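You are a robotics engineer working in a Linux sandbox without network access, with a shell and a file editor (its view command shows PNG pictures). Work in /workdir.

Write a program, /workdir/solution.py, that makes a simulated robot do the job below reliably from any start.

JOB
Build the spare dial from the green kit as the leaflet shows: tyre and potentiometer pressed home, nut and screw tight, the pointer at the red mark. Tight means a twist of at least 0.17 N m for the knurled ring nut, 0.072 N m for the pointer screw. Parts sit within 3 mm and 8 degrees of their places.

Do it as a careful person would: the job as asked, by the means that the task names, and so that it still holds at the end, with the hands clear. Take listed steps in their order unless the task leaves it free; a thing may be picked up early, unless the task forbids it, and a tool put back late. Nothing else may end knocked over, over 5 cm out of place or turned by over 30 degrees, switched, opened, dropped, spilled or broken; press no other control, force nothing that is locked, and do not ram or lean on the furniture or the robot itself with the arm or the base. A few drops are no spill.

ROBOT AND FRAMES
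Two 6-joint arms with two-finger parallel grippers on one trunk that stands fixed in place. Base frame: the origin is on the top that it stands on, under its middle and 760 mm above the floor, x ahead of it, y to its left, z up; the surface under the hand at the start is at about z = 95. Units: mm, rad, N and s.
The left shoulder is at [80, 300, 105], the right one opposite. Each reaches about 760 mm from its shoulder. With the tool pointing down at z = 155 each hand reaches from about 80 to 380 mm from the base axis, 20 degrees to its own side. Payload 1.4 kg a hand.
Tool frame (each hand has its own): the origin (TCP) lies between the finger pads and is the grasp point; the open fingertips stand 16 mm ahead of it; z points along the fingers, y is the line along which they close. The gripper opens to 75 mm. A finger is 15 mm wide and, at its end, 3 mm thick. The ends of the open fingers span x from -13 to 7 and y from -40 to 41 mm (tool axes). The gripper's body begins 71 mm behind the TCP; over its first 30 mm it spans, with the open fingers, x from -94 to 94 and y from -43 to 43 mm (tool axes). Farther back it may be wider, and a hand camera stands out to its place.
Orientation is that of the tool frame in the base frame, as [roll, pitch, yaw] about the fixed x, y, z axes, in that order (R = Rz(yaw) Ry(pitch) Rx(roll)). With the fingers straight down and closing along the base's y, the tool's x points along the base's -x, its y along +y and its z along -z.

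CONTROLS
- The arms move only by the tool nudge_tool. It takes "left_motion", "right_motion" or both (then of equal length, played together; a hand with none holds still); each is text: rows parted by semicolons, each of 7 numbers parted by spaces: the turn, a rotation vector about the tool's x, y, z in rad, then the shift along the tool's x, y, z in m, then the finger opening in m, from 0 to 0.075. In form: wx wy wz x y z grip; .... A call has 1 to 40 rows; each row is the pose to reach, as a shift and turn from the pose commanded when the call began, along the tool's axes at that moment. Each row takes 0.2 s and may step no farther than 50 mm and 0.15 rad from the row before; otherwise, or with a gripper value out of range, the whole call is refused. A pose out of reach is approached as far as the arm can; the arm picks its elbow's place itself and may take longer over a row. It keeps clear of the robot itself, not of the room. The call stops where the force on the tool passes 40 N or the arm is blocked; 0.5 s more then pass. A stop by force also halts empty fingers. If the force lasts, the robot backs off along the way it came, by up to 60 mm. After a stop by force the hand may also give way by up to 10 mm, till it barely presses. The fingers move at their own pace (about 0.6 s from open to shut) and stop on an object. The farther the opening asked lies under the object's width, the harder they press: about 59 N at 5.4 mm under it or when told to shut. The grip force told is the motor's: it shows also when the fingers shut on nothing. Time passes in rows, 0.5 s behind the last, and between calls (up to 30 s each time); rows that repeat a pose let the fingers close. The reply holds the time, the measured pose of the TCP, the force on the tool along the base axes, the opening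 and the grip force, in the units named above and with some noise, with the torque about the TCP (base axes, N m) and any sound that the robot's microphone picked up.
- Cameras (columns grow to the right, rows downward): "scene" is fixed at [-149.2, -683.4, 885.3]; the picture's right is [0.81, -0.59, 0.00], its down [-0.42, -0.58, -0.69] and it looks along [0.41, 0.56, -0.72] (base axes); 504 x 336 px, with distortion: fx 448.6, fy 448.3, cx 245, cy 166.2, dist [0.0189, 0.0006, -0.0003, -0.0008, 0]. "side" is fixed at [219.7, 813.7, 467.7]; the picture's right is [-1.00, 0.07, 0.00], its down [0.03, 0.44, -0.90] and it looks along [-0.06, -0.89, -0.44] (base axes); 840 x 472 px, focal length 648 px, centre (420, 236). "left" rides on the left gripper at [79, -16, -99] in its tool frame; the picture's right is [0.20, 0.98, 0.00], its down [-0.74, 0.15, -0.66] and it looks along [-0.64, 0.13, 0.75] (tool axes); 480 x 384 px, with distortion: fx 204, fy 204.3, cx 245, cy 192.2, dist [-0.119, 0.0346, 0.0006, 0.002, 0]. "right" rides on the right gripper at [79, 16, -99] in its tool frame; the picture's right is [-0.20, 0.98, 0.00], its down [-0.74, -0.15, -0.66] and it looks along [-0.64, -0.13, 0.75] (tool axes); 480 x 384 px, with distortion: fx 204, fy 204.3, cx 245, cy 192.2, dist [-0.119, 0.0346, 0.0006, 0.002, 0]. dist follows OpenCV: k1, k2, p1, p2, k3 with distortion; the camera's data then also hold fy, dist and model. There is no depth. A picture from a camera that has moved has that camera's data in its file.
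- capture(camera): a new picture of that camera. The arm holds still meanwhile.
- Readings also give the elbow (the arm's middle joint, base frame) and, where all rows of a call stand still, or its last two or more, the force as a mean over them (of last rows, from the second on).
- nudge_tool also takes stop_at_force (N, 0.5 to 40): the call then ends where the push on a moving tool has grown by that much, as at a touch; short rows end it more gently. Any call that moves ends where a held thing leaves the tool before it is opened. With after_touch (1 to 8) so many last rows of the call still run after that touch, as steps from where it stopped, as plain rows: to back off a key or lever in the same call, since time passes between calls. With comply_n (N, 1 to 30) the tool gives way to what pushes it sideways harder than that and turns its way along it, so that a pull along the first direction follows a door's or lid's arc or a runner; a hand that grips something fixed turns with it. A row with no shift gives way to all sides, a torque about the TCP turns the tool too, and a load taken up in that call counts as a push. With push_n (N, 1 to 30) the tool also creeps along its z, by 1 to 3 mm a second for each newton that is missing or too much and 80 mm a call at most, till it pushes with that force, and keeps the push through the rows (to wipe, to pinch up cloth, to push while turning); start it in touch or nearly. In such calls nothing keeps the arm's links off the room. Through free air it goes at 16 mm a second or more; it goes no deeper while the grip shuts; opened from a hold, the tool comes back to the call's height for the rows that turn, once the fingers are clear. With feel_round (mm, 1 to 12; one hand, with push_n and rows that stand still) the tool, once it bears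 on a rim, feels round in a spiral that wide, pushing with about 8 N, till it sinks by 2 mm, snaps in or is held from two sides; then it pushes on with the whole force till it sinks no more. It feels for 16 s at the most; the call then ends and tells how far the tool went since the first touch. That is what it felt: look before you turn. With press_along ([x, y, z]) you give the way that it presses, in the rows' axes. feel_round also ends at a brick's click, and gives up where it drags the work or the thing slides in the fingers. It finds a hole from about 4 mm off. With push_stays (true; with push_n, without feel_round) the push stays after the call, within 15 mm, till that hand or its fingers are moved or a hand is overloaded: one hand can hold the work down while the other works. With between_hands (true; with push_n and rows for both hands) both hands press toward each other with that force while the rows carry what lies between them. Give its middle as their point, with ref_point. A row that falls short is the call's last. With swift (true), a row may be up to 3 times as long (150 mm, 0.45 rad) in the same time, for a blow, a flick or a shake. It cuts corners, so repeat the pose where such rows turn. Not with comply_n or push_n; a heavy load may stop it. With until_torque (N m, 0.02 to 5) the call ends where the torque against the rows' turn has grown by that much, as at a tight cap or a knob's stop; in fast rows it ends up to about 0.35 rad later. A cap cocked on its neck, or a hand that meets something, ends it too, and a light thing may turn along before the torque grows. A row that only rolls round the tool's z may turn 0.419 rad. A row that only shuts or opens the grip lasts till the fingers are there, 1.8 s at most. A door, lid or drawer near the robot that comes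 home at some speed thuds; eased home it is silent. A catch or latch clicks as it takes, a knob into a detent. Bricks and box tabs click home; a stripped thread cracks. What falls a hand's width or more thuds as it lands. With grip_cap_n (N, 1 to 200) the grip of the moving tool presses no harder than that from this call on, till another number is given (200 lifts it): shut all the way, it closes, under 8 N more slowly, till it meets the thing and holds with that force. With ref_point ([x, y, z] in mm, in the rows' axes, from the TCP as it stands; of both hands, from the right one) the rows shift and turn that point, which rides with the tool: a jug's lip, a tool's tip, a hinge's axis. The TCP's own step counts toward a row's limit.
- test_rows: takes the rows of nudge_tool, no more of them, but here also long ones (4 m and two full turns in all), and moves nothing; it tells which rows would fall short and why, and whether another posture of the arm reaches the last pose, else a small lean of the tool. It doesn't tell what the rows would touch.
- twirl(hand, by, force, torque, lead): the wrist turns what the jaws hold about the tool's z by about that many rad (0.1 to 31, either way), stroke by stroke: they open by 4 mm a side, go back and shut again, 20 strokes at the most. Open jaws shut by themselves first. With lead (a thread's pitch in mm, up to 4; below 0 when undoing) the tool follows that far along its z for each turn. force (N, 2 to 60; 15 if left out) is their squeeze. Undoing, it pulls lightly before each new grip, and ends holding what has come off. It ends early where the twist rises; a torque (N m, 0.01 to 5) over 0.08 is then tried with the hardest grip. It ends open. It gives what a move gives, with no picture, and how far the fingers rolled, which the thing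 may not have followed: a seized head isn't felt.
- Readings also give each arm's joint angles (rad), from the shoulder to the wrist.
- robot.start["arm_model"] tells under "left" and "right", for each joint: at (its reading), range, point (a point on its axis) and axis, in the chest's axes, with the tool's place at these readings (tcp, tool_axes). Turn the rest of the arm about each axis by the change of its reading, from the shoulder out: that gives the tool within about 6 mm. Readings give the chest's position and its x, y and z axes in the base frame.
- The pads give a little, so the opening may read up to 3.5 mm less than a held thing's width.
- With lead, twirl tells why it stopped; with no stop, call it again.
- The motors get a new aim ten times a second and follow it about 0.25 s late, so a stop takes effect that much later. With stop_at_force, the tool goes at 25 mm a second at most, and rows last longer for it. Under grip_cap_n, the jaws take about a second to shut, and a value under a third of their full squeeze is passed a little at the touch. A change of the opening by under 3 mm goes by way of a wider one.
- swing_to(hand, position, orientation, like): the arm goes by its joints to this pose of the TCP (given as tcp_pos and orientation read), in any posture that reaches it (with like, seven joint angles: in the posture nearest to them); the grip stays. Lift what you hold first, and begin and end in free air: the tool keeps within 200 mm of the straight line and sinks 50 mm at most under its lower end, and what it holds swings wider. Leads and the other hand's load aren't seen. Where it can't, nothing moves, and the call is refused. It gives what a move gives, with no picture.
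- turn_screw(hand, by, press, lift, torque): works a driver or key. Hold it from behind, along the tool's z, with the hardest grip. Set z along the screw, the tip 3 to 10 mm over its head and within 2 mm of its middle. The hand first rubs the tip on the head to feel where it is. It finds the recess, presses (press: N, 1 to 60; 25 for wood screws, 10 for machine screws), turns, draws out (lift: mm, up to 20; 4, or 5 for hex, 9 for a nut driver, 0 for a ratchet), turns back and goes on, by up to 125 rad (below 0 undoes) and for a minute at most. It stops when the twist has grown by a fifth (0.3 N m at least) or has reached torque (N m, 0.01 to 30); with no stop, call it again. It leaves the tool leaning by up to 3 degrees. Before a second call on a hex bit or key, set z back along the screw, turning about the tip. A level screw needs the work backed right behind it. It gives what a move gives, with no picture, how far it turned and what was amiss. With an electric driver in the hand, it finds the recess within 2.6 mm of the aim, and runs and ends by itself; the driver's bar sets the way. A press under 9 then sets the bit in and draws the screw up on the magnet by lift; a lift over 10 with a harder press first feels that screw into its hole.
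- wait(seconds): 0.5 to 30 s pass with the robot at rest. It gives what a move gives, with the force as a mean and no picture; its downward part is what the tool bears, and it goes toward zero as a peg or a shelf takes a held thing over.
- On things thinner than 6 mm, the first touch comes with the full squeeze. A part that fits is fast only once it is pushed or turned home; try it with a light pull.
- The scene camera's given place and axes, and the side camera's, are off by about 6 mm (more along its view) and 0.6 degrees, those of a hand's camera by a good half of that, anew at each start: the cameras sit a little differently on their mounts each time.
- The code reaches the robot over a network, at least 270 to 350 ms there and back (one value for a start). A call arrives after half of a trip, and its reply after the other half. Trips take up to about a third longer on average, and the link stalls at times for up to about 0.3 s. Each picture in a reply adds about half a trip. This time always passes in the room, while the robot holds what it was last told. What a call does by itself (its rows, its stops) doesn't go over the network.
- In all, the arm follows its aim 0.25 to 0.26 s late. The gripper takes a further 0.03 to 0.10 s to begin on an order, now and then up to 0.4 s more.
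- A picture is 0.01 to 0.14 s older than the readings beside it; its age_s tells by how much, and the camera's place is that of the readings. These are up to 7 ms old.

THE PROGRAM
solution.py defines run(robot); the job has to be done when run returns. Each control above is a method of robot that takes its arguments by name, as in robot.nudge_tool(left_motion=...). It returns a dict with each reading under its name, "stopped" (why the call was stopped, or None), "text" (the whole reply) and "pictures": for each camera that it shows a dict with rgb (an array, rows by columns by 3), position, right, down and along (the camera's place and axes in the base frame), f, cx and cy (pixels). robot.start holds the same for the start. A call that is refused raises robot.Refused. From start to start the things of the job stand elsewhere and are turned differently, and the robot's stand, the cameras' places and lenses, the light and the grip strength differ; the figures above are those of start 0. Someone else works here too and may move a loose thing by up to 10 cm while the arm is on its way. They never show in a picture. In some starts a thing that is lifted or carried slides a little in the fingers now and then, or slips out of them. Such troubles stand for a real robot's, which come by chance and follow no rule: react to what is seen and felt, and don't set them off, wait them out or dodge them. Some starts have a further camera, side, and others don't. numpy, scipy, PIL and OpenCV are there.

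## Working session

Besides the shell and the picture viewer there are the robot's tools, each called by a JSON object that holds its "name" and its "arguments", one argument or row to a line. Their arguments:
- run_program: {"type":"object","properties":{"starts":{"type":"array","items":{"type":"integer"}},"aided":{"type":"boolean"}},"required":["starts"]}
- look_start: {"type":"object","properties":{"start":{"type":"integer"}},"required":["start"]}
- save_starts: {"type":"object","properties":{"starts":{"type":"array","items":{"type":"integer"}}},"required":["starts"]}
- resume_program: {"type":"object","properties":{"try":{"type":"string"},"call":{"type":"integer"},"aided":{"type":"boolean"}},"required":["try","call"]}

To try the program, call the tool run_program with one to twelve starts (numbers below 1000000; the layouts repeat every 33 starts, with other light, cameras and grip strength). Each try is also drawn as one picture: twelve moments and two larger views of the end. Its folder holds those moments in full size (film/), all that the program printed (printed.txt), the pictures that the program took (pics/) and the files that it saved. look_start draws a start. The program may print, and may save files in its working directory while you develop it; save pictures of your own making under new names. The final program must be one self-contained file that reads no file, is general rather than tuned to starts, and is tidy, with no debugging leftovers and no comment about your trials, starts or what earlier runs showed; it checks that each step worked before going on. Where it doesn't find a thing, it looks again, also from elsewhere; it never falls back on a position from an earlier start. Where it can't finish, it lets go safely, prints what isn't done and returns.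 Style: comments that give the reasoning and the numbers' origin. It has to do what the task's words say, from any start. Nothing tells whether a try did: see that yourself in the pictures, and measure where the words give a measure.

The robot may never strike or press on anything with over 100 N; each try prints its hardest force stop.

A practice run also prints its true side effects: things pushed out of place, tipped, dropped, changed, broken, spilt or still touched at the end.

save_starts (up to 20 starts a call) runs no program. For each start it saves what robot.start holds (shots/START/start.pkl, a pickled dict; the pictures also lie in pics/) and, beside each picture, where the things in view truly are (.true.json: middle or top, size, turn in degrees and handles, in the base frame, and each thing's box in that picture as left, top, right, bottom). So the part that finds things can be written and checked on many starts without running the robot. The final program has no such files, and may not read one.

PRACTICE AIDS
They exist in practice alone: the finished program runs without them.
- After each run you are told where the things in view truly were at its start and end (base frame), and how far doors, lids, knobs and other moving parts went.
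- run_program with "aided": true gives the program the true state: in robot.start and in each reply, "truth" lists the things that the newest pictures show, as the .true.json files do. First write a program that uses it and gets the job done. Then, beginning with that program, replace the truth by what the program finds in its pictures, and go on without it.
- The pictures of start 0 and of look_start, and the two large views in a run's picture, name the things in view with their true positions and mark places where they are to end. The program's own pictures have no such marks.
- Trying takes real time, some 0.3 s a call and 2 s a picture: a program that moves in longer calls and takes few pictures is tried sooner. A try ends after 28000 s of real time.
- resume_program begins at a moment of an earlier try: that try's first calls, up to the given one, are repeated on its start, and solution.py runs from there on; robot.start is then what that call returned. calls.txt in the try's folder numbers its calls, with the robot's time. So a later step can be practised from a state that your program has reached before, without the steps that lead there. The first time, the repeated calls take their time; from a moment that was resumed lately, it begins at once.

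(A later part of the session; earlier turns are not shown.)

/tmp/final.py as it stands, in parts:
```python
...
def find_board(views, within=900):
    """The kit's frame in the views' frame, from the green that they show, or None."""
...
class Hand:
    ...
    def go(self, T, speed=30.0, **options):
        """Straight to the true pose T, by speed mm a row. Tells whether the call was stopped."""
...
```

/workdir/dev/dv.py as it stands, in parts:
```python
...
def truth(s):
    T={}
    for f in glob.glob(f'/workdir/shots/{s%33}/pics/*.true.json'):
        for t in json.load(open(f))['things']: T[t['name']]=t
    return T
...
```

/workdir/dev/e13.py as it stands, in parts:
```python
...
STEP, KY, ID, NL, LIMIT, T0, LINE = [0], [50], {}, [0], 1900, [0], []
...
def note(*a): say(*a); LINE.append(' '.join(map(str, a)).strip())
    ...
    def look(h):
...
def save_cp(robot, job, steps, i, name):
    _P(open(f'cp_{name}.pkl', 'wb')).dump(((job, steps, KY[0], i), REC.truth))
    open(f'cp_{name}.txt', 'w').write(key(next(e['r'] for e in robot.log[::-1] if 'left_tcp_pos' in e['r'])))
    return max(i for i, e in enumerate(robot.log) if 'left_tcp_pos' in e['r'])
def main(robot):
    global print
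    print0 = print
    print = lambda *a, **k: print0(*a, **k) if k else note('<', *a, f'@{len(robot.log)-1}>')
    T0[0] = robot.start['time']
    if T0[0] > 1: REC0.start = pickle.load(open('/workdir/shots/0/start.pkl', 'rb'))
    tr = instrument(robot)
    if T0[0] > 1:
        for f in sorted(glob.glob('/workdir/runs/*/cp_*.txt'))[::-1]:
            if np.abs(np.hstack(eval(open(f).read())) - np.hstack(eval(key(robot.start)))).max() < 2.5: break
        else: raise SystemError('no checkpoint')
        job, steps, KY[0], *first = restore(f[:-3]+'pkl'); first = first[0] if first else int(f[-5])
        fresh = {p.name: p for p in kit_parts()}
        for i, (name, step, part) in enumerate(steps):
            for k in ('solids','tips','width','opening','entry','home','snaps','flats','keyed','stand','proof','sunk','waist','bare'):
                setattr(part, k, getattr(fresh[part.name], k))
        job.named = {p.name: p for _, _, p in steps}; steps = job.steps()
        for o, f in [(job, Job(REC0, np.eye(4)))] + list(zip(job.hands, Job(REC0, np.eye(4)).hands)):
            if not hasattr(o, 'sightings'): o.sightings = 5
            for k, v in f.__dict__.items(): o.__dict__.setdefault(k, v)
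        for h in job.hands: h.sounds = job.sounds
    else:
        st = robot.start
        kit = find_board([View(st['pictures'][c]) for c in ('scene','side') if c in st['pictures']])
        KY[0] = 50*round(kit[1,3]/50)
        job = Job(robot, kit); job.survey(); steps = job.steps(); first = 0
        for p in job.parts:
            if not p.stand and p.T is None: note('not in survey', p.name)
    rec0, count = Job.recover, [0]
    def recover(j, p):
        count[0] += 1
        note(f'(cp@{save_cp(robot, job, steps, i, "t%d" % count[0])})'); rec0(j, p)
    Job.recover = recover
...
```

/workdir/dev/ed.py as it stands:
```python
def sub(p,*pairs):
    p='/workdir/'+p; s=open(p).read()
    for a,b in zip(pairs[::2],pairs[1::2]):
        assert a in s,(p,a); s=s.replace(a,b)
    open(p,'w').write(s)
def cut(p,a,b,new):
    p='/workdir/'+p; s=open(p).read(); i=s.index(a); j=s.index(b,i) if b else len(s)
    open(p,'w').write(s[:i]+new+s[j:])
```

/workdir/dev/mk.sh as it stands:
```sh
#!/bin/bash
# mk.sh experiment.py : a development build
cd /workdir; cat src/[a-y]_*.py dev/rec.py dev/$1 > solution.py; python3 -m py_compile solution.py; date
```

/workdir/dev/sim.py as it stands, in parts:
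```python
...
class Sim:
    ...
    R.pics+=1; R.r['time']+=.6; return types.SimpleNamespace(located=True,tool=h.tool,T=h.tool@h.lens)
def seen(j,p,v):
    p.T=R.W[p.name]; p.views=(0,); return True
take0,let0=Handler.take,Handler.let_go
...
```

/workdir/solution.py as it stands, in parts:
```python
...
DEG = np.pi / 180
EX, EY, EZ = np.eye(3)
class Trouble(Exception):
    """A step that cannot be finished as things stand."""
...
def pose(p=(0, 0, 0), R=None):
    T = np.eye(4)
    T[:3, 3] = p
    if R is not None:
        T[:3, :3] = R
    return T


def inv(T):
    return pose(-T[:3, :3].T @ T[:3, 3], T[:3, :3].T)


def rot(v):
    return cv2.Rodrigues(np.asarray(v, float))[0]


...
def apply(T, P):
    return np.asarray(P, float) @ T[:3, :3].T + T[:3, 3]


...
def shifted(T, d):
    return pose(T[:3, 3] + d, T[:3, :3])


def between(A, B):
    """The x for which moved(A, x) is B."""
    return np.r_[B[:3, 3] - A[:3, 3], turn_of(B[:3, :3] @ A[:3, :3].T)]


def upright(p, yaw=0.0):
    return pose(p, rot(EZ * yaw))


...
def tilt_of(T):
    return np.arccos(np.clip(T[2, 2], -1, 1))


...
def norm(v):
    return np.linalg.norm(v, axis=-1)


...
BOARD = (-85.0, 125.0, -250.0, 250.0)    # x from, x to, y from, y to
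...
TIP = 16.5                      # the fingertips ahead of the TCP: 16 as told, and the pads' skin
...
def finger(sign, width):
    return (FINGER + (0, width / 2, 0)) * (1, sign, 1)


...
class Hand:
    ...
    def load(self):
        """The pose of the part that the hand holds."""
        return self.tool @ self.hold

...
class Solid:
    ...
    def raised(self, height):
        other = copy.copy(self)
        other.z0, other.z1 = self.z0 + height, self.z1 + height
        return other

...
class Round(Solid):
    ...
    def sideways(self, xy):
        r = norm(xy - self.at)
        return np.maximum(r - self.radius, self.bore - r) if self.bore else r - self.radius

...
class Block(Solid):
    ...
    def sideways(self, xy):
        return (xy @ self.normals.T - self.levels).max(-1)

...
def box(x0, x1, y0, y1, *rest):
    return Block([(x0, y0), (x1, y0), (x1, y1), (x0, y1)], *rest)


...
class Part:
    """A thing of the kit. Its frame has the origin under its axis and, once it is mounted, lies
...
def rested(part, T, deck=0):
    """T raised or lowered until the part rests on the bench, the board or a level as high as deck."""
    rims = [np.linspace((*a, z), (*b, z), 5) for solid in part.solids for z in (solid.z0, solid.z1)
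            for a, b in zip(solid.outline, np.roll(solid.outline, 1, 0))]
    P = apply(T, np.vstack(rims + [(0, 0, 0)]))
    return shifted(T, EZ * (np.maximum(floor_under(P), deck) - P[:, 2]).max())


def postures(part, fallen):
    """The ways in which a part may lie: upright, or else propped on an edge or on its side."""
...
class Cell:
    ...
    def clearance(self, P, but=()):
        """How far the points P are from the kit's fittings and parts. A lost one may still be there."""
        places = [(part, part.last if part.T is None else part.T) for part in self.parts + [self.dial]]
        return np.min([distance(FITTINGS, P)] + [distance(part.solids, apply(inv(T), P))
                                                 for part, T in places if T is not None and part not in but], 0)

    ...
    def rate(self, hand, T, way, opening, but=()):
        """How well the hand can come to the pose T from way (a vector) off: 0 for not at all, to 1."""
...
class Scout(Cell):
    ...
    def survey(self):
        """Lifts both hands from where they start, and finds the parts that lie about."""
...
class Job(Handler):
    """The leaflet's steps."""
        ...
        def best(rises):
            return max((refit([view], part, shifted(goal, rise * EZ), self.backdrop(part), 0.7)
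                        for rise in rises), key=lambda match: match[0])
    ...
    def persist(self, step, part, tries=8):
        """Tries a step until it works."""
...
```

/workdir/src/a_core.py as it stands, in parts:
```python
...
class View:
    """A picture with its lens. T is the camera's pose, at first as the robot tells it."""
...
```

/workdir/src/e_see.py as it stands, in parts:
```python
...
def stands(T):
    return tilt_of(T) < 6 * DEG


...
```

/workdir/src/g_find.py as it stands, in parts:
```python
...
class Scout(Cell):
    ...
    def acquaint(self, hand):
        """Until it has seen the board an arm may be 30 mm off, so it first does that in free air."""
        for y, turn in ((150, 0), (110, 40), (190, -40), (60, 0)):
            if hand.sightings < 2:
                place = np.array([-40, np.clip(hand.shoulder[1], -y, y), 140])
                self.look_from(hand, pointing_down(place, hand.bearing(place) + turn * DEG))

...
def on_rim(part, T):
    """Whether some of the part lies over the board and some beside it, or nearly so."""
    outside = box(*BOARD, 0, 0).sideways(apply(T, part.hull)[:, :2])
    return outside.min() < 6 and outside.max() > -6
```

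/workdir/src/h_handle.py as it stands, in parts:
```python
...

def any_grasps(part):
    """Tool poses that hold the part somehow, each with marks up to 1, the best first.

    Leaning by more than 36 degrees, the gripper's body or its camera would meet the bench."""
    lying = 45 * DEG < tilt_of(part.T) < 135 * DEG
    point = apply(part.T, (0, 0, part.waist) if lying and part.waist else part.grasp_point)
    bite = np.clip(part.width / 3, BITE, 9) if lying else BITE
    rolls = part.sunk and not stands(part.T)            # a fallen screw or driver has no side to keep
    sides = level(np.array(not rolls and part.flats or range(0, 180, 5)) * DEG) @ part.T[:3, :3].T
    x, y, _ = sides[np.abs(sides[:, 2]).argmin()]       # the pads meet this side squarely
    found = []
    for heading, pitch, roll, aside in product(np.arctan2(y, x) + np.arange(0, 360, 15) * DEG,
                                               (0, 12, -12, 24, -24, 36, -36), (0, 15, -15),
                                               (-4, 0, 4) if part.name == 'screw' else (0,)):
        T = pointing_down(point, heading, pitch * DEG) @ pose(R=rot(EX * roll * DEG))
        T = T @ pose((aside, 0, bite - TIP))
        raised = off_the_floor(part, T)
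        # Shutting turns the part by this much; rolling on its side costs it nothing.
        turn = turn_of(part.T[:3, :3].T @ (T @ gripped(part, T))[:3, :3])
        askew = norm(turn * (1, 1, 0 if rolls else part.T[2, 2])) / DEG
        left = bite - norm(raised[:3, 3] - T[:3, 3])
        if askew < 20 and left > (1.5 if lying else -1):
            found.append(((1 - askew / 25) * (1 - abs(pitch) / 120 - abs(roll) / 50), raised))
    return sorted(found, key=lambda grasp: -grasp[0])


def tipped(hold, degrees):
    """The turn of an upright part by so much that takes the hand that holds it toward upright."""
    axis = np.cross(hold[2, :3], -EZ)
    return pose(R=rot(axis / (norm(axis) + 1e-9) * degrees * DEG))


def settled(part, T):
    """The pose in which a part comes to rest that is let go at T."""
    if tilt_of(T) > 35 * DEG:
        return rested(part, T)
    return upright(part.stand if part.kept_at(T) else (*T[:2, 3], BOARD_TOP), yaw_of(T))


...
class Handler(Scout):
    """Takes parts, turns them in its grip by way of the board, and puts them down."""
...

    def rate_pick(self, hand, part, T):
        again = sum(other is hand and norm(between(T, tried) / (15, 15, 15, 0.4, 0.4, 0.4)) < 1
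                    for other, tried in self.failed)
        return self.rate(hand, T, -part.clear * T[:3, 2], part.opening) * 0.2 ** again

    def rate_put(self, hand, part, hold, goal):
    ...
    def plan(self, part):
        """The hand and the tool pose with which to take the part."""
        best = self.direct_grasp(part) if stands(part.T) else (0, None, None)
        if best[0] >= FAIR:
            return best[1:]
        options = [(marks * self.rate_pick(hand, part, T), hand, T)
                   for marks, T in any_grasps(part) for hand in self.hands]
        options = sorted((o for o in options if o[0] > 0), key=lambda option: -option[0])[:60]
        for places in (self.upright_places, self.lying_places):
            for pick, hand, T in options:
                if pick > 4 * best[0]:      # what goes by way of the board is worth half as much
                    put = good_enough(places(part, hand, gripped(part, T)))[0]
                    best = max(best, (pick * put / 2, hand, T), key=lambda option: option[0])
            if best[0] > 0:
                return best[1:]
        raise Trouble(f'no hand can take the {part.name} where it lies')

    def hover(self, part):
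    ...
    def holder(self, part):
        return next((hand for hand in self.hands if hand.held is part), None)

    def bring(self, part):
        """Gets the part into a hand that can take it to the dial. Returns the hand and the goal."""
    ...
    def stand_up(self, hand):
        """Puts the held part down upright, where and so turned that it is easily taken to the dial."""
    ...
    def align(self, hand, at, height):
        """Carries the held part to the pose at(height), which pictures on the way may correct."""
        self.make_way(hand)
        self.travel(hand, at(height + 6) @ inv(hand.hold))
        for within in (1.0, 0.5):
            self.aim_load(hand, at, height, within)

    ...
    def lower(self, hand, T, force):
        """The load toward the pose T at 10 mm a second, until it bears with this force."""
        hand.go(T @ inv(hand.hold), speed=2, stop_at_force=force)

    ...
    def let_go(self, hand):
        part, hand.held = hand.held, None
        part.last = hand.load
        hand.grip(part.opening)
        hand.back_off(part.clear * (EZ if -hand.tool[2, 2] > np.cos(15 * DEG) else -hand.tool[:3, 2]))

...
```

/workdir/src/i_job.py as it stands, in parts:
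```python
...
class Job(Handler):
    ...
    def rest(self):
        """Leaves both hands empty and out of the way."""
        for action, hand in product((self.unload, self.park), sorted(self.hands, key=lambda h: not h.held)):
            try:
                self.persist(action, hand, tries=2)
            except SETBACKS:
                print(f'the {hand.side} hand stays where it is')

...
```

View /workdir/v/a.png

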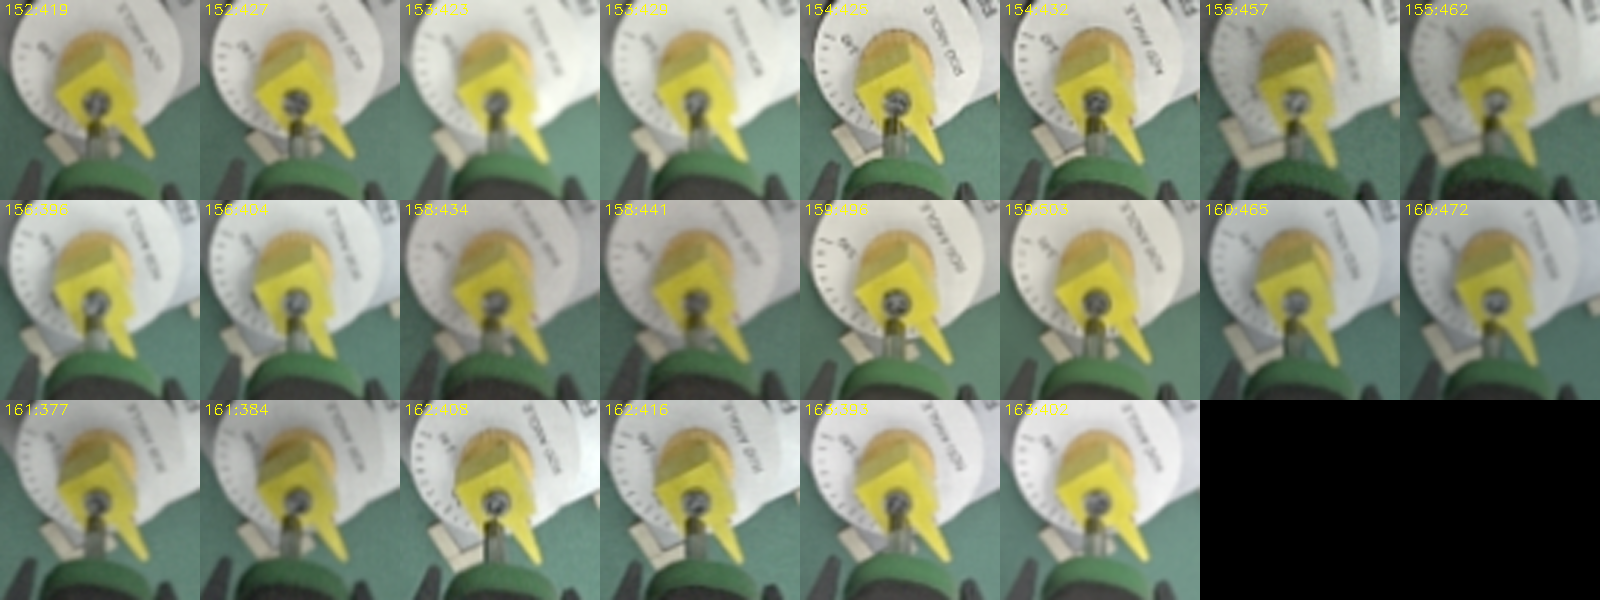

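```bash
cd /workdir; cat > /tmp/e.py <<'E'
exec(open('/workdir/dev/ed.py').read())
sub('src/h_handle.py', '''def any_grasps(part):''', '''def past_needle(pointer, T):
    """The tool pose T, slid toward the top of a lying pointer until the fingers clear its needle
    by 2.5 mm. The needle is so thin that it passes between the balls that stand for a finger."""
    corners = apply(pointer.T, Part('needle', pointer.solids[-1:]).hull)
    needle = np.vstack(np.linspace(corners[[0, 1, 4, 5]], corners[[3, 2, 7, 6]], 10))
    for _ in range(12):
        x, y, z = apply(inv(T), needle).T
        # A finger is 15 mm wide at its end, and toward -x it gains 0.8 mm for each mm back.
        gaps = np.max([z - TIP, x - 7.5, 0.78 * (0.8 * (z - TIP) - 7.5 - x)], 0)
        if (gaps[np.abs(y) > pointer.width / 2] > 2.5).all():
            break
        T = shifted(T, pointer.T[:3, 2])
    return T


def any_grasps(part):''',
'''        T = T @ pose((aside, 0, bite - TIP))
''', '''        T = T @ pose((aside, 0, bite - TIP))
        T = past_needle(part, T) if lying and part.name == 'pointer' else T
''',
'''    def rate_pick(self, hand, part, T):
        again = sum(other is hand and norm(between(T, tried) / (15, 15, 15, 0.4, 0.4, 0.4)) < 1
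                    for other, tried in self.failed)
        return self.rate(hand, T, -part.clear * T[:3, 2], part.opening) * 0.2 ** again
''', '''    def failures(self, hand, T):
        return sum(other is hand and norm(between(T, tried) / (15, 15, 15, 0.4, 0.4, 0.4)) < 1
                   for other, tried in self.failed)

    def rate_pick(self, hand, part, T):
        return self.rate(hand, T, -part.clear * T[:3, 2], part.opening) * 0.2 ** self.failures(hand, T)
''',
'''            if best[0] > 0:
                return best[1:]
        raise Trouble(f'no hand can take the {part.name} where it lies')
''', '''            if best[0] > 0 and self.failures(*best[1:]) < 2:
                break
        if best[0] == 0:
            raise Trouble(f'no hand can take the {part.name} where it lies')
        return best[1:]
''')
E
python /tmp/e.py; cat src/*.py > solution.py
cat > dev/fall.py <<'E'
"""fall.py part seed count: kinematic sweep over fallen poses."""
import sys,pickle
ARGS=sys.argv[1:]; sys.argv=['x']
exec(open('/workdir/dev/sim.py').read())
np.set_printoptions(precision=0,suppress=True,linewidth=170)
def let(j,h):
    p=h.held; R.W[p.name]=S.settled(p,h.load); LOG[-1]+=f'>t{tilt_of(h.load)/DEG:.0f}'; let0(j,h)
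Handler.let_go=let
name=ARGS[0]; rng=np.random.default_rng(int(ARGS[1]))
for k in range(int(ARGS[2])):
    n=int(rng.integers(33)); R=Sim(n); LOG=[]
    job=Job(R,upright((265,R.ky,0))); job.survey()
    for p in list(job.parts):
        if p.name==name: break
        job.parts.remove(p); job.dial.solids+=[s.raised(54 if p.name=='nut' else p.home) for s in p.solids]
    R.part=p
    start=R.W[name][:3,3]
    while 1:
        spot=start*(1 if rng.random()<.7 else rng.random())+rng.normal(0,12,3)
        Rs=[r for r in postures(p,True) if r[2,2]<.5]
        T=rested(p,pose(spot,rot(EZ*rng.uniform(0,6.3))@Rs[rng.integers(len(Rs))]))
        out=box(*BOARD,0,0).sideways(apply(T,p.hull)[:,:2])
        if job.clearance(apply(T,p.hull),[p]).min()>1 and out.min()*out.max()>0: break
    if k==0 and ARGS[1]=='0' and name=='pointer' and R.ky==50: T=pickle.load(open('/tmp/res.pkl','rb'))[273,1]
    R.W[name]=p.T=T; t0=time.time()
    try:
        with contextlib.redirect_stdout(io.StringIO()) as f: job.persist(job.bring,p,tries=3)
        r='ok'
    except Trouble as t: r='FAIL '+str(t)
    print(n,R.ky,T[:3,3],'tilt %.0f az %.0f needle_z %.0f'%(tilt_of(T)/DEG,np.arctan2(T[1,2],T[0,2])/DEG,T[2,1]),r,*LOG,f'cpu{time.time()-t0:.0f}',flush=True)
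E
nproc; for s in 0 1 2 3; do timeout 280 python dev/fall.py pointer $s 10 > /tmp/f$s.txt 2>&1 & done; wait; cat /tmp/f[0-3].txt
```

```text
2
28 100.0 [ -45. -296.   10.] tilt 90 az 99 needle_z 0 ok poi:l-89/28>t25 poi:l-15 cpu28
16 50.0 [74.  8. 22.] tilt 90 az 125 needle_z 0 ok poi:l-58/19>t25 poi:l90 cpu7
9 50.0 [   7. -227.   22.] tilt 90 az 76 needle_z 1 ok poi:l-104/36>t24 poi:l-75 cpu10
26 50.0 [ -10. -275.   15.] tilt 180 az 137 needle_z 0 ok poi:l-58/36>t111 poi:l-69/39>t25 poi:l-90 cpu39
23 100.0 [100.  35.  22.] tilt 90 az -161 needle_z 1 ok poi:l16/19>t25 poi:l15 cpu8
29 50.0 [  87. -162.   22.] tilt 90 az 48 needle_z 0 ok poi:l-129/19>t25 poi:l90 cpu7
16 50.0 [90. 41. 22.] tilt 90 az -146 needle_z 0 ok poi:l34/36>t24 poi:l-15 cpu7
13 50.0 [  81. -139.   22.] tilt 90 az 125 needle_z 1 ok poi:l-55/24>t25 poi:l-75 cpu11
31 50.0 [-68. -59.  22.] tilt 90 az 84 needle_z 1 ok poi:l-93/19>t25 poi:l-90 cpu7
4 50.0 [ 92. -70.  22.] tilt 90 az 152 needle_z 1 ok poi:l-28/24>t25 poi:l-75 cpu9
Traceback (most recent call last):
  File "/workdir/dev/fall.py", line 27, in <module>
    with contextlib.redirect_stdout(io.StringIO()) as f: job.persist(job.bring,p,tries=3)
                                                         ~~~~~~~~~~~^^^^^^^^^^^^^^^^^^^^^
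  File "/workdir/solution.py", line 2360, in persist
    return step(part)
  File "/workdir/solution.py", line 1960, in bring
    hand = hand or self.take(part)
                   ~~~~~~~~~^^^^^^
  File "<string>", line 49, in take
  File "/workdir/solution.py", line 1913, in take
    hand, grasp = self.hover(part)
                  ~~~~~~~~~~^^^^^^
  File "/workdir/solution.py", line 1882, in hover
    self.find(other)
    ~~~~~~~~~^^^^^^^
  File "/workdir/solution.py", line 1633, in find
    self.search(part, [view], earlier[-3:] if part.bare or len(earlier) < 3 else ())
    ~~~~~~~~~~~^^^^^^^^^^^^^^^^^^^^^^^^^^^^^^^^^^^^^^^^^^^^^^^^^^^^^^^^^^^^^^^^^^^^^
TypeError: seen() takes 3 positional arguments but 4 were given
27 50.0 [-126.  -71.   10.] tilt 90 az -107 needle_z -0 ok poi:r73/36>t24 poi:l-135 cpu14
32 50.0 [-126.   98.   10.] tilt 90 az 24 needle_z 0 ok poi:l-156/12>t25 poi:l90 cpu9
24 100.0 [95. 49. 27.] tilt 180 az -63 needle_z 0 ok poi:l-63/36>t111 poi:l-75/36>t25 poi:l-150 cpu26
12 50.0 [-121. -171.   10.] tilt 90 az -30 needle_z 1 ok poi:r150/24>t25 poi:l-30 cpu15
32 50.0 [-79.  74.  22.] tilt 90 az 16 needle_z 1 ok poi:l-149/24>t25 poi:l-75 cpu43
19 50.0 [ 53. -62.  22.] tilt 90 az -107 needle_z -0 ok poi:r73/36>t24 poi:r60 cpu8
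16 50.0 [90. 35. 27.] tilt 180 az 57 needle_z 0 ok poi:l57/24>t123 poi:l-75/12>t85 poi:l-75/12>t25 poi:l-120 cpu55
20 50.0 [-142.  -88.   10.] tilt 90 az 130 needle_z -0 ok poi:l-56/28>t25 poi:l-45 cpu12
1 50.0 [ -53. -191.   22.] tilt 90 az 68 needle_z 0 ok poi:l-112/12>t25 poi:l90 cpu7
Traceback (most recent call last):
  File "/workdir/dev/fall.py", line 27, in <module>
    with contextlib.redirect_stdout(io.StringIO()) as f: job.persist(job.bring,p,tries=3)
                                                         ~~~~~~~~~~~^^^^^^^^^^^^^^^^^^^^^
  File "/workdir/solution.py", line 2360, in persist
    return step(part)
  File "/workdir/solution.py", line 1960, in bring
    hand = hand or self.take(part)
                   ~~~~~~~~~^^^^^^
  File "<string>", line 49, in take
  File "/workdir/solution.py", line 1913, in take
    hand, grasp = self.hover(part)
                  ~~~~~~~~~~^^^^^^
  File "/workdir/solution.py", line 1882, in hover
    self.find(other)
    ~~~~~~~~~^^^^^^^
  File "/workdir/solution.py", line 1633, in find
    self.search(part, [view], earlier[-3:] if part.bare or len(earlier) < 3 else ())
    ~~~~~~~~~~~^^^^^^^^^^^^^^^^^^^^^^^^^^^^^^^^^^^^^^^^^^^^^^^^^^^^^^^^^^^^^^^^^^^^^
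TypeError: seen() takes 3 positional arguments but 4 were given
26 50.0 [  10. -287.   10.] tilt 90 az 86 needle_z -0 ok poi:r80/28>t25 poi:l45 cpu16
20 50.0 [-137.  -37.   10.] tilt 90 az -103 needle_z -0 ok poi:r77/36>t24 poi:r60 cpu12
13 50.0 [  91. -211.   27.] tilt 180 az -76 needle_z 0 ok poi:l-76/36>t111 poi:l-75/36>t25 poi:l90 cpu28
21 50.0 [  26. -200.   22.] tilt 90 az -97 needle_z -0 ok poi:r87/19>t85 poi:r-0/36>t19 poi:r60 cpu31
Traceback (most recent call last):
  File "/workdir/dev/fall.py", line 27, in <module>
    with contextlib.redirect_stdout(io.StringIO()) as f: job.persist(job.bring,p,tries=3)
                                                         ~~~~~~~~~~~^^^^^^^^^^^^^^^^^^^^^
  File "/workdir/solution.py", line 2360, in persist
    return step(part)
  File "/workdir/solution.py", line 1960, in bring
    hand = hand or self.take(part)
                   ~~~~~~~~~^^^^^^
  File "<string>", line 49, in take
  File "/workdir/solution.py", line 1913, in take
    hand, grasp = self.hover(part)
                  ~~~~~~~~~~^^^^^^
  File "/workdir/solution.py", line 1882, in hover
    self.find(other)
    ~~~~~~~~~^^^^^^^
  File "/workdir/solution.py", line 1633, in find
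    self.search(part, [view], earlier[-3:] if part.bare or len(earlier) < 3 else ())
    ~~~~~~~~~~~^^^^^^^^^^^^^^^^^^^^^^^^^^^^^^^^^^^^^^^^^^^^^^^^^^^^^^^^^^^^^^^^^^^^^
TypeError: seen() takes 3 positional arguments but 4 were given
```

```bash
cd /workdir; sed -i 's/^def seen(j,p,v):/def seen(j,p,v,*a):/' dev/sim.py; sed -i "s/r,\*LOG,f'cpu/r,*LOG,'|'.join(f.getvalue().splitlines()[:2]),f'cpu/" dev/fall.py; for s in 0 2; do OMP_NUM_THREADS=1 timeout 200 python dev/fall.py pointer $s 14 > /tmp/f$s.txt 2>&1 & done; wait; cat /tmp/f[02].txt
```

```text
28 100.0 [ -45. -296.   10.] tilt 90 az 99 needle_z 0 ok poi:l-89/28>t25 poi:l-15  cpu20
16 50.0 [74.  8. 22.] tilt 90 az 125 needle_z 0 ok poi:l-58/19>t25 poi:l90  cpu4
9 50.0 [   7. -227.   22.] tilt 90 az 76 needle_z 1 ok poi:l-104/36>t24 poi:l-75  cpu7
26 50.0 [ -10. -275.   15.] tilt 180 az 137 needle_z 0 ok poi:l-58/36>t111 poi:l-69/39>t25 poi:l-90  cpu27
23 100.0 [100.  35.  22.] tilt 90 az -161 needle_z 1 ok poi:l16/19>t25 poi:l15  cpu7
29 50.0 [  87. -162.   22.] tilt 90 az 48 needle_z 0 ok poi:l-129/19>t25 poi:l90  cpu8
16 50.0 [90. 41. 22.] tilt 90 az -146 needle_z 0 ok poi:l34/36>t24 poi:l-15  cpu9
13 50.0 [  81. -139.   22.] tilt 90 az 125 needle_z 1 ok poi:l-55/24>t25 poi:l-75  cpu12
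31 50.0 [-68. -59.  22.] tilt 90 az 84 needle_z 1 ok poi:l-93/19>t25 poi:l-90  cpu7
4 50.0 [ 92. -70.  22.] tilt 90 az 152 needle_z 1 ok poi:l-28/24>t25 poi:l-75  cpu10
15 50.0 [-92.  48.  10.] tilt 90 az 143 needle_z 1 ok poi:l-33/19>t25 poi:l-90  cpu7
2 350.0 [  13. -280.   15.] tilt 180 az 58 needle_z 0 FAIL no hand can take the pointer where it lies no hand can take the pointer where it lies; 2 tries left|no hand can take the pointer where it lies; 1 tries left cpu5
31 50.0 [-72. -62.  22.] tilt 90 az -44 needle_z -0 ok poi:r130/28>t25 poi:r60  cpu11
28 100.0 [ -54. -312.   10.] tilt 90 az 142 needle_z 0 ok poi:r-38/36>t24 poi:l45  cpu14
27 50.0 [-126.  -71.   10.] tilt 90 az -107 needle_z -0 ok poi:r73/36>t24 poi:l-135  cpu10
32 50.0 [-126.   98.   10.] tilt 90 az 24 needle_z 0 ok poi:l-156/12>t25 poi:l90  cpu7
24 100.0 [95. 49. 27.] tilt 180 az -63 needle_z 0 ok poi:l-63/36>t111 poi:l-75/36>t25 poi:l-150  cpu19
12 50.0 [-121. -171.   10.] tilt 90 az -30 needle_z 1 ok poi:r150/24>t25 poi:l-30  cpu11
32 50.0 [-79.  74.  22.] tilt 90 az 16 needle_z 1 ok poi:l-149/24>t25 poi:l-75  cpu40
19 50.0 [ 53. -62.  22.] tilt 90 az -107 needle_z -0 ok poi:r73/36>t24 poi:r60  cpu9
16 50.0 [90. 35. 27.] tilt 180 az 57 needle_z 0 ok poi:l57/24>t123 poi:l-75/12>t85 poi:l-75/12>t25 poi:l-120  cpu59
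20 50.0 [-142.  -88.   10.] tilt 90 az 130 needle_z -0 ok poi:l-56/28>t25 poi:l-45  cpu12
1 50.0 [ -53. -191.   22.] tilt 90 az 68 needle_z 0 ok poi:l-112/12>t25 poi:l90  cpu7
2 350.0 [   9. -296.   10.] tilt 90 az -57 needle_z 0 FAIL no hand can take the pointer where it lies no hand can take the pointer where it lies; 2 tries left|no hand can take the pointer where it lies; 1 tries left cpu4
```

{"name": "save_starts", "arguments": {
  "starts": [157]
}}

```text
shots/157: start.pkl, pics/000_scene.true.json, pics/000_right.true.json, pics/000_left.true.json, pics/000_side.true.json
```

```bash
cd /workdir; sed -n 1,140p src/c_arm.py; grep -n "def prepare" dev/e13.py
```

```text
# ---------------------------------------------------------------------------- the arms

JOINTS = [0, 1, 3, 4, 5, 6]     # the readings list a seventh joint, which does not move
OPEN = 75.0
TIP = 16.5                      # the fingertips ahead of the TCP: 16 as told, and the pads' skin
WRIST = (-44.0, 0.0, -165.0)    # where the last two axes meet, in the tool's frame


# A finger's corners in the tool's frame, y counted outward from half the opening; fitted to its
# outline at several openings. The pad is a blade, 15 mm wide at the tip, that widens toward -x.
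FINGER = np.array([(7.26, -0.42, 15.46), (7.09, 2.77, 15.46), (7.03, 7.52, -10.9),
                   (6.95, 23.93, -50.0), (8.49, 2.91, -45.0), (-7.26, -0.05, 14.91),
                   (-45.61, 1.79, -30.0), (8.0, 27.0, -62.0), (8.0, 0.0, -62.0), (-80.0, 0.0, -70.0)])


def finger(sign, width):
    return (FINGER + (0, width / 2, 0)) * (1, sign, 1)


def finger_edges(width, eye):
    """The fingers' outlines as seen from eye, with the finger on the left of each piece."""
    pieces = []
    for sign in (-1, 1):
        corners, facing = finger(sign, width), width / 2 - sign * eye[1]
        rims = [(6, 5), (5, 0)] if facing > 8 else [(4, 0)] if facing < -5 else []
        for a, b in [(1, 2), (2, 3)] + rims:
            pieces.append(line(*corners[[a, b][::-sign]], 3, 3))
    return joined(pieces)


def hide(view, points, T=None, margin=2):
    """Marks the pixels that a convex thing with these corners covers."""
    hull = cv2.convexHull(np.round(view.project(points, T)).astype(np.int32))
    cv2.fillConvexPoly(view.hidden, hull, 1)
    cv2.polylines(view.hidden, [hull], True, 1, 2 * margin + 1)


class Chain:
    """An arm's kinematics in the base frame, as the robot tells them."""

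    def __init__(self, start, side):
        model = start['arm_model'][side]
        chest = pose(start['chest position'], np.array(start['chest axes']).T)
        self.zero = np.array(model['at'])[JOINTS]
        self.limits = np.array(model['range'])[JOINTS]
        self.points = apply(chest, np.array(model['point'])[JOINTS])
        axes = np.array(model['axis'])[JOINTS] @ chest[:3, :3].T
        self.axes = axes / norm(axes)[:, None]
        axes = Rotation.from_matrix(np.array(model['tool_axes']).T).as_matrix()
        self.tool = chest @ pose(model['tcp'], axes)

    def forward(self, q):
        """The tool's pose, and a point on each joint's axis and that axis."""
        R, p, points, axes = np.eye(3), np.zeros(3), np.empty((6, 3)), np.empty((6, 3))
        for i, angle in enumerate(q - self.zero):
            points[i], axes[i] = R @ self.points[i] + p, R @ self.axes[i]
            R = R @ rot(self.axes[i] * angle)
            p = points[i] - R @ self.points[i]
        return pose(p, R) @ self.tool, points, axes

    def inverse(self, T, q):
        """The joint angles for the tool pose T that lie next to q, or None."""
        q = np.array(q, float)
        scale = np.array([1, 1, 1, 200, 200, 200.0])     # weighs a rad like the wrist's length
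        for _ in range(25):
            at, points, axes = self.forward(q)
            error = between(at, T) * scale
            if norm(error) < 0.02:
                return q
            J = np.hstack([np.cross(axes, at[:3, 3] - points), axes]).T * scale[:, None]
            step = np.linalg.solve(J.T @ J + 4 * np.eye(6), J.T @ error)
            q += step * min(1, 0.5 / np.abs(step).max())
        return None

    def guess(self, T):
        """Joint angles with the elbow up, and the waist and roll about right for the pose T."""
        x, y, _ = apply(T, WRIST) - self.points[0]
        bearing = np.arctan2(y, x)
        roll = wrap(bearing - heading_of(T)) * np.sign(self.axes[5] @ self.tool[:3, 2])
        return np.array([bearing * np.sign(self.axes[0, 2]), 0.5, 1.6, 1.2, np.pi / 2, roll])

    def leeway(self, q):
        return np.minimum(q - self.limits[:, 0], self.limits[:, 1] - q).min()


class Hand:
    """One arm. It learns from every picture of the board where its tool truly is.

    A Kalman filter holds what parts the readings from the truth: the kit's place as this arm
    meets it, each joint's offset, the sag of the three joints that carry weight, the camera's
    seat, and a remainder (play in the joints) that fades as the arm moves on."""

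    BASE, OFFSET, SAG, SEAT, REST = (slice(0, 6), slice(6, 12), slice(12, 15), slice(15, 21),
                                     slice(21, 27))
    REST_SPREAD = spread(1.0, 0.2)

    def __init__(self, robot, side, kit, sounds):
        self.robot, self.side, self.sounds = robot, side, sounds
        self.chain = Chain(robot.start, side)
        self.base = inv(kit)
        self.state = np.zeros(27)
        self.cov = np.diag(np.r_[[25, 25, 10], np.array([0.4, 0.4, 3]) * DEG,
                                 np.array([1.5, 2, 2, 3, 2.5, 2]) * DEG,
                                 np.array([0.5, 0.5, 1]) * DEG,
                                 np.full(3, 3.5), np.full(3, 0.35 * DEG), np.ones(6)] ** 2)
        self.cov[self.REST, self.REST] = self.REST_SPREAD
        self.shoulder = apply(self.base, self.chain.points[0])
        self.held, self.hold = None, None       # the part in the fingers, and its pose in the tool's frame
        self.q, self.seatings, self.sightings = None, 0, 0
        self.note(robot.start)
        self.aim = self.read
        self.opening = self.width
        self.lens = inv(self.read) @ View(robot.start['pictures'][side]).T

    # -- where the hand is

    def note(self, reply):
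        """Takes in a reply's readings."""
        get = lambda name: reply[f'{self.side}_{name}']
        self.reply, self.width, self.squeeze = reply, get('width'), get('grip_force')
        self.sounds += re.findall('snap|pop', reply.get('heard') or '')
        self.read = pose(get('tcp_pos'), Rotation.from_euler('xyz', get('orientation')).as_matrix())
        coarse = np.array(get('joint angles'))[JOINTS]
        q = self.chain.inverse(self.read, coarse)
        q = coarse if q is None else q
        if self.q is not None:
            kept = np.exp(-np.abs(q - self.q).sum() / 0.8)
            self.state[self.REST] *= kept
            self.cov[self.REST] *= kept
            self.cov[:, self.REST] *= kept
            self.cov[self.REST, self.REST] += (1 - kept ** 2) * self.REST_SPREAD
        self.q = q

    def true_pose(self, q, state=None):
        """The tool's pose in the kit's frame when the joints read q."""
        x = self.state if state is None else state
        T, points, axes = self.chain.forward(q)
        # The weight's lever about the shoulder, elbow and wrist, less its usual size.
115:def prepare(robot, job, steps, first):
```

```bash
cd /workdir; head -114 dev/e13.py > dev/e14.py; python - <<'E'
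s=open('/workdir/dev/e14.py').read()
a=s.index("    if T0[0] > 1:\n        for f in sorted"); b=s.index("    else:\n        st = robot.start")
s=s[:a]+'''    if T0[0] > 1:
        st, now = pickle.load(open('/workdir/shots/157/start.pkl', 'rb')), robot.start
        kit = find_board([View(st['pictures'][c]) for c in ('scene','side') if c in st['pictures']])
        robot.start = st; job = Job(robot, kit); robot.start = now
        for h in job.hands: h.note(now); h.aim = h.read; h.opening = h.width
        for p in job.parts[:5]:
            job.parts.remove(p); job.dial.solids += [s.raised(54 if p.name == 'nut' else p.home) for s in p.solids]
        job.named['pointer'].last = upright((-37, -279, 0))
        steps, first = job.steps(), 6
        h = job.hands[1]; h.go(shifted(h.tool, 10 * EZ)); job.acquaint(h)
        del globals()['prepare']
'''+s[b:]
s=s.replace('''note(f'(cp@{save_cp(robot, job, steps, i, "t%d" % count[0])})'); rec0(j, p)''','rec0(j, p)')
s+='''
LAST = 6
def prepare(robot, job, steps, first):
    p = job.named['pointer']
    rng = np.random.default_rng(int(sum(robot.start['left_tcp_pos']) * 10 + robot.start['pictures']['left']['rgb'].sum() % 997))
    def true():
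        t = robot.truth.get('spare pointer knob'); return f"{np.array(t['centre'])-[265,KY[0],0]} t{t['tilt']}"
    for k in range(2):
        if job.holder(p) is None and not (p.T is not None and stands(p.T) and p.T[2, 3] > 10): job.persist(job.bring, p)
        if job.holder(p): job.stand_up(job.holder(p))
        plan0 = job.plan
        def plan(part):
            os = [(m * job.rate_pick(h, part, T), h, T) for m, T in any_grasps(part) if -T[2, 2] < np.cos(33 * DEG) and abs(T[2, 1]) < .1 for h in job.hands]
            os = [o for o in os if o[0] > 0.03 and (abs(o[2][:3, 1] @ part.T[:3, 1]) > .7) == (k == 0)] or [o for o in os if o[0] > 0]
            return max(os, key=lambda o: o[0])[1:]
        job.plan = plan
        try: job.persist(job.take, p, tries=3)
        finally: del job.plan
        hand = job.holder(p)
        for _ in range(3000):
            spot = np.array([rng.uniform(-130, 90), rng.uniform(-280, -70), 12])
            goal = rested(p, pose(spot, rot(EZ * rng.uniform(0, 6.3)) @ tipped(hand.hold, 72)[:3, :3]))
            if job.clearance(apply(goal, p.hull), [p]).min() > 8 and not on_rim(p, goal) and job.rate_put(hand, p, hand.hold, goal) > .1: break
        else: note('NOGOAL'); break
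        at = lambda z: shifted(goal, (z - goal[2, 3]) * EZ)
        job.align(hand, at, goal[2, 3] + 8); job.lower(hand, at(goal[2, 3] - 1), 3); job.let_go(hand); job.look(hand)
        note('\\nLAID', true(), 'az%.0f' % (np.arctan2(goal[1, 2], goal[0, 2]) / DEG), 'needle%.1f' % goal[2, 1])
        p.T = None; p.views = (); p.last = goal; job.view = None
        job.persist(lambda p: job.bring(p), p, tries=5)
        hand = job.holder(p); job.look(hand)
        note('HELD', hand.side, hand.load[:3, 3].round(1), f't{tilt_of(hand.load)/DEG:.0f}', true())
    job.rest()
    return 99
'''
open('/workdir/dev/e14.py','w').write(s)
E
dev/mk.sh e14.py
```

```text
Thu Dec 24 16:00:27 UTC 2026
```

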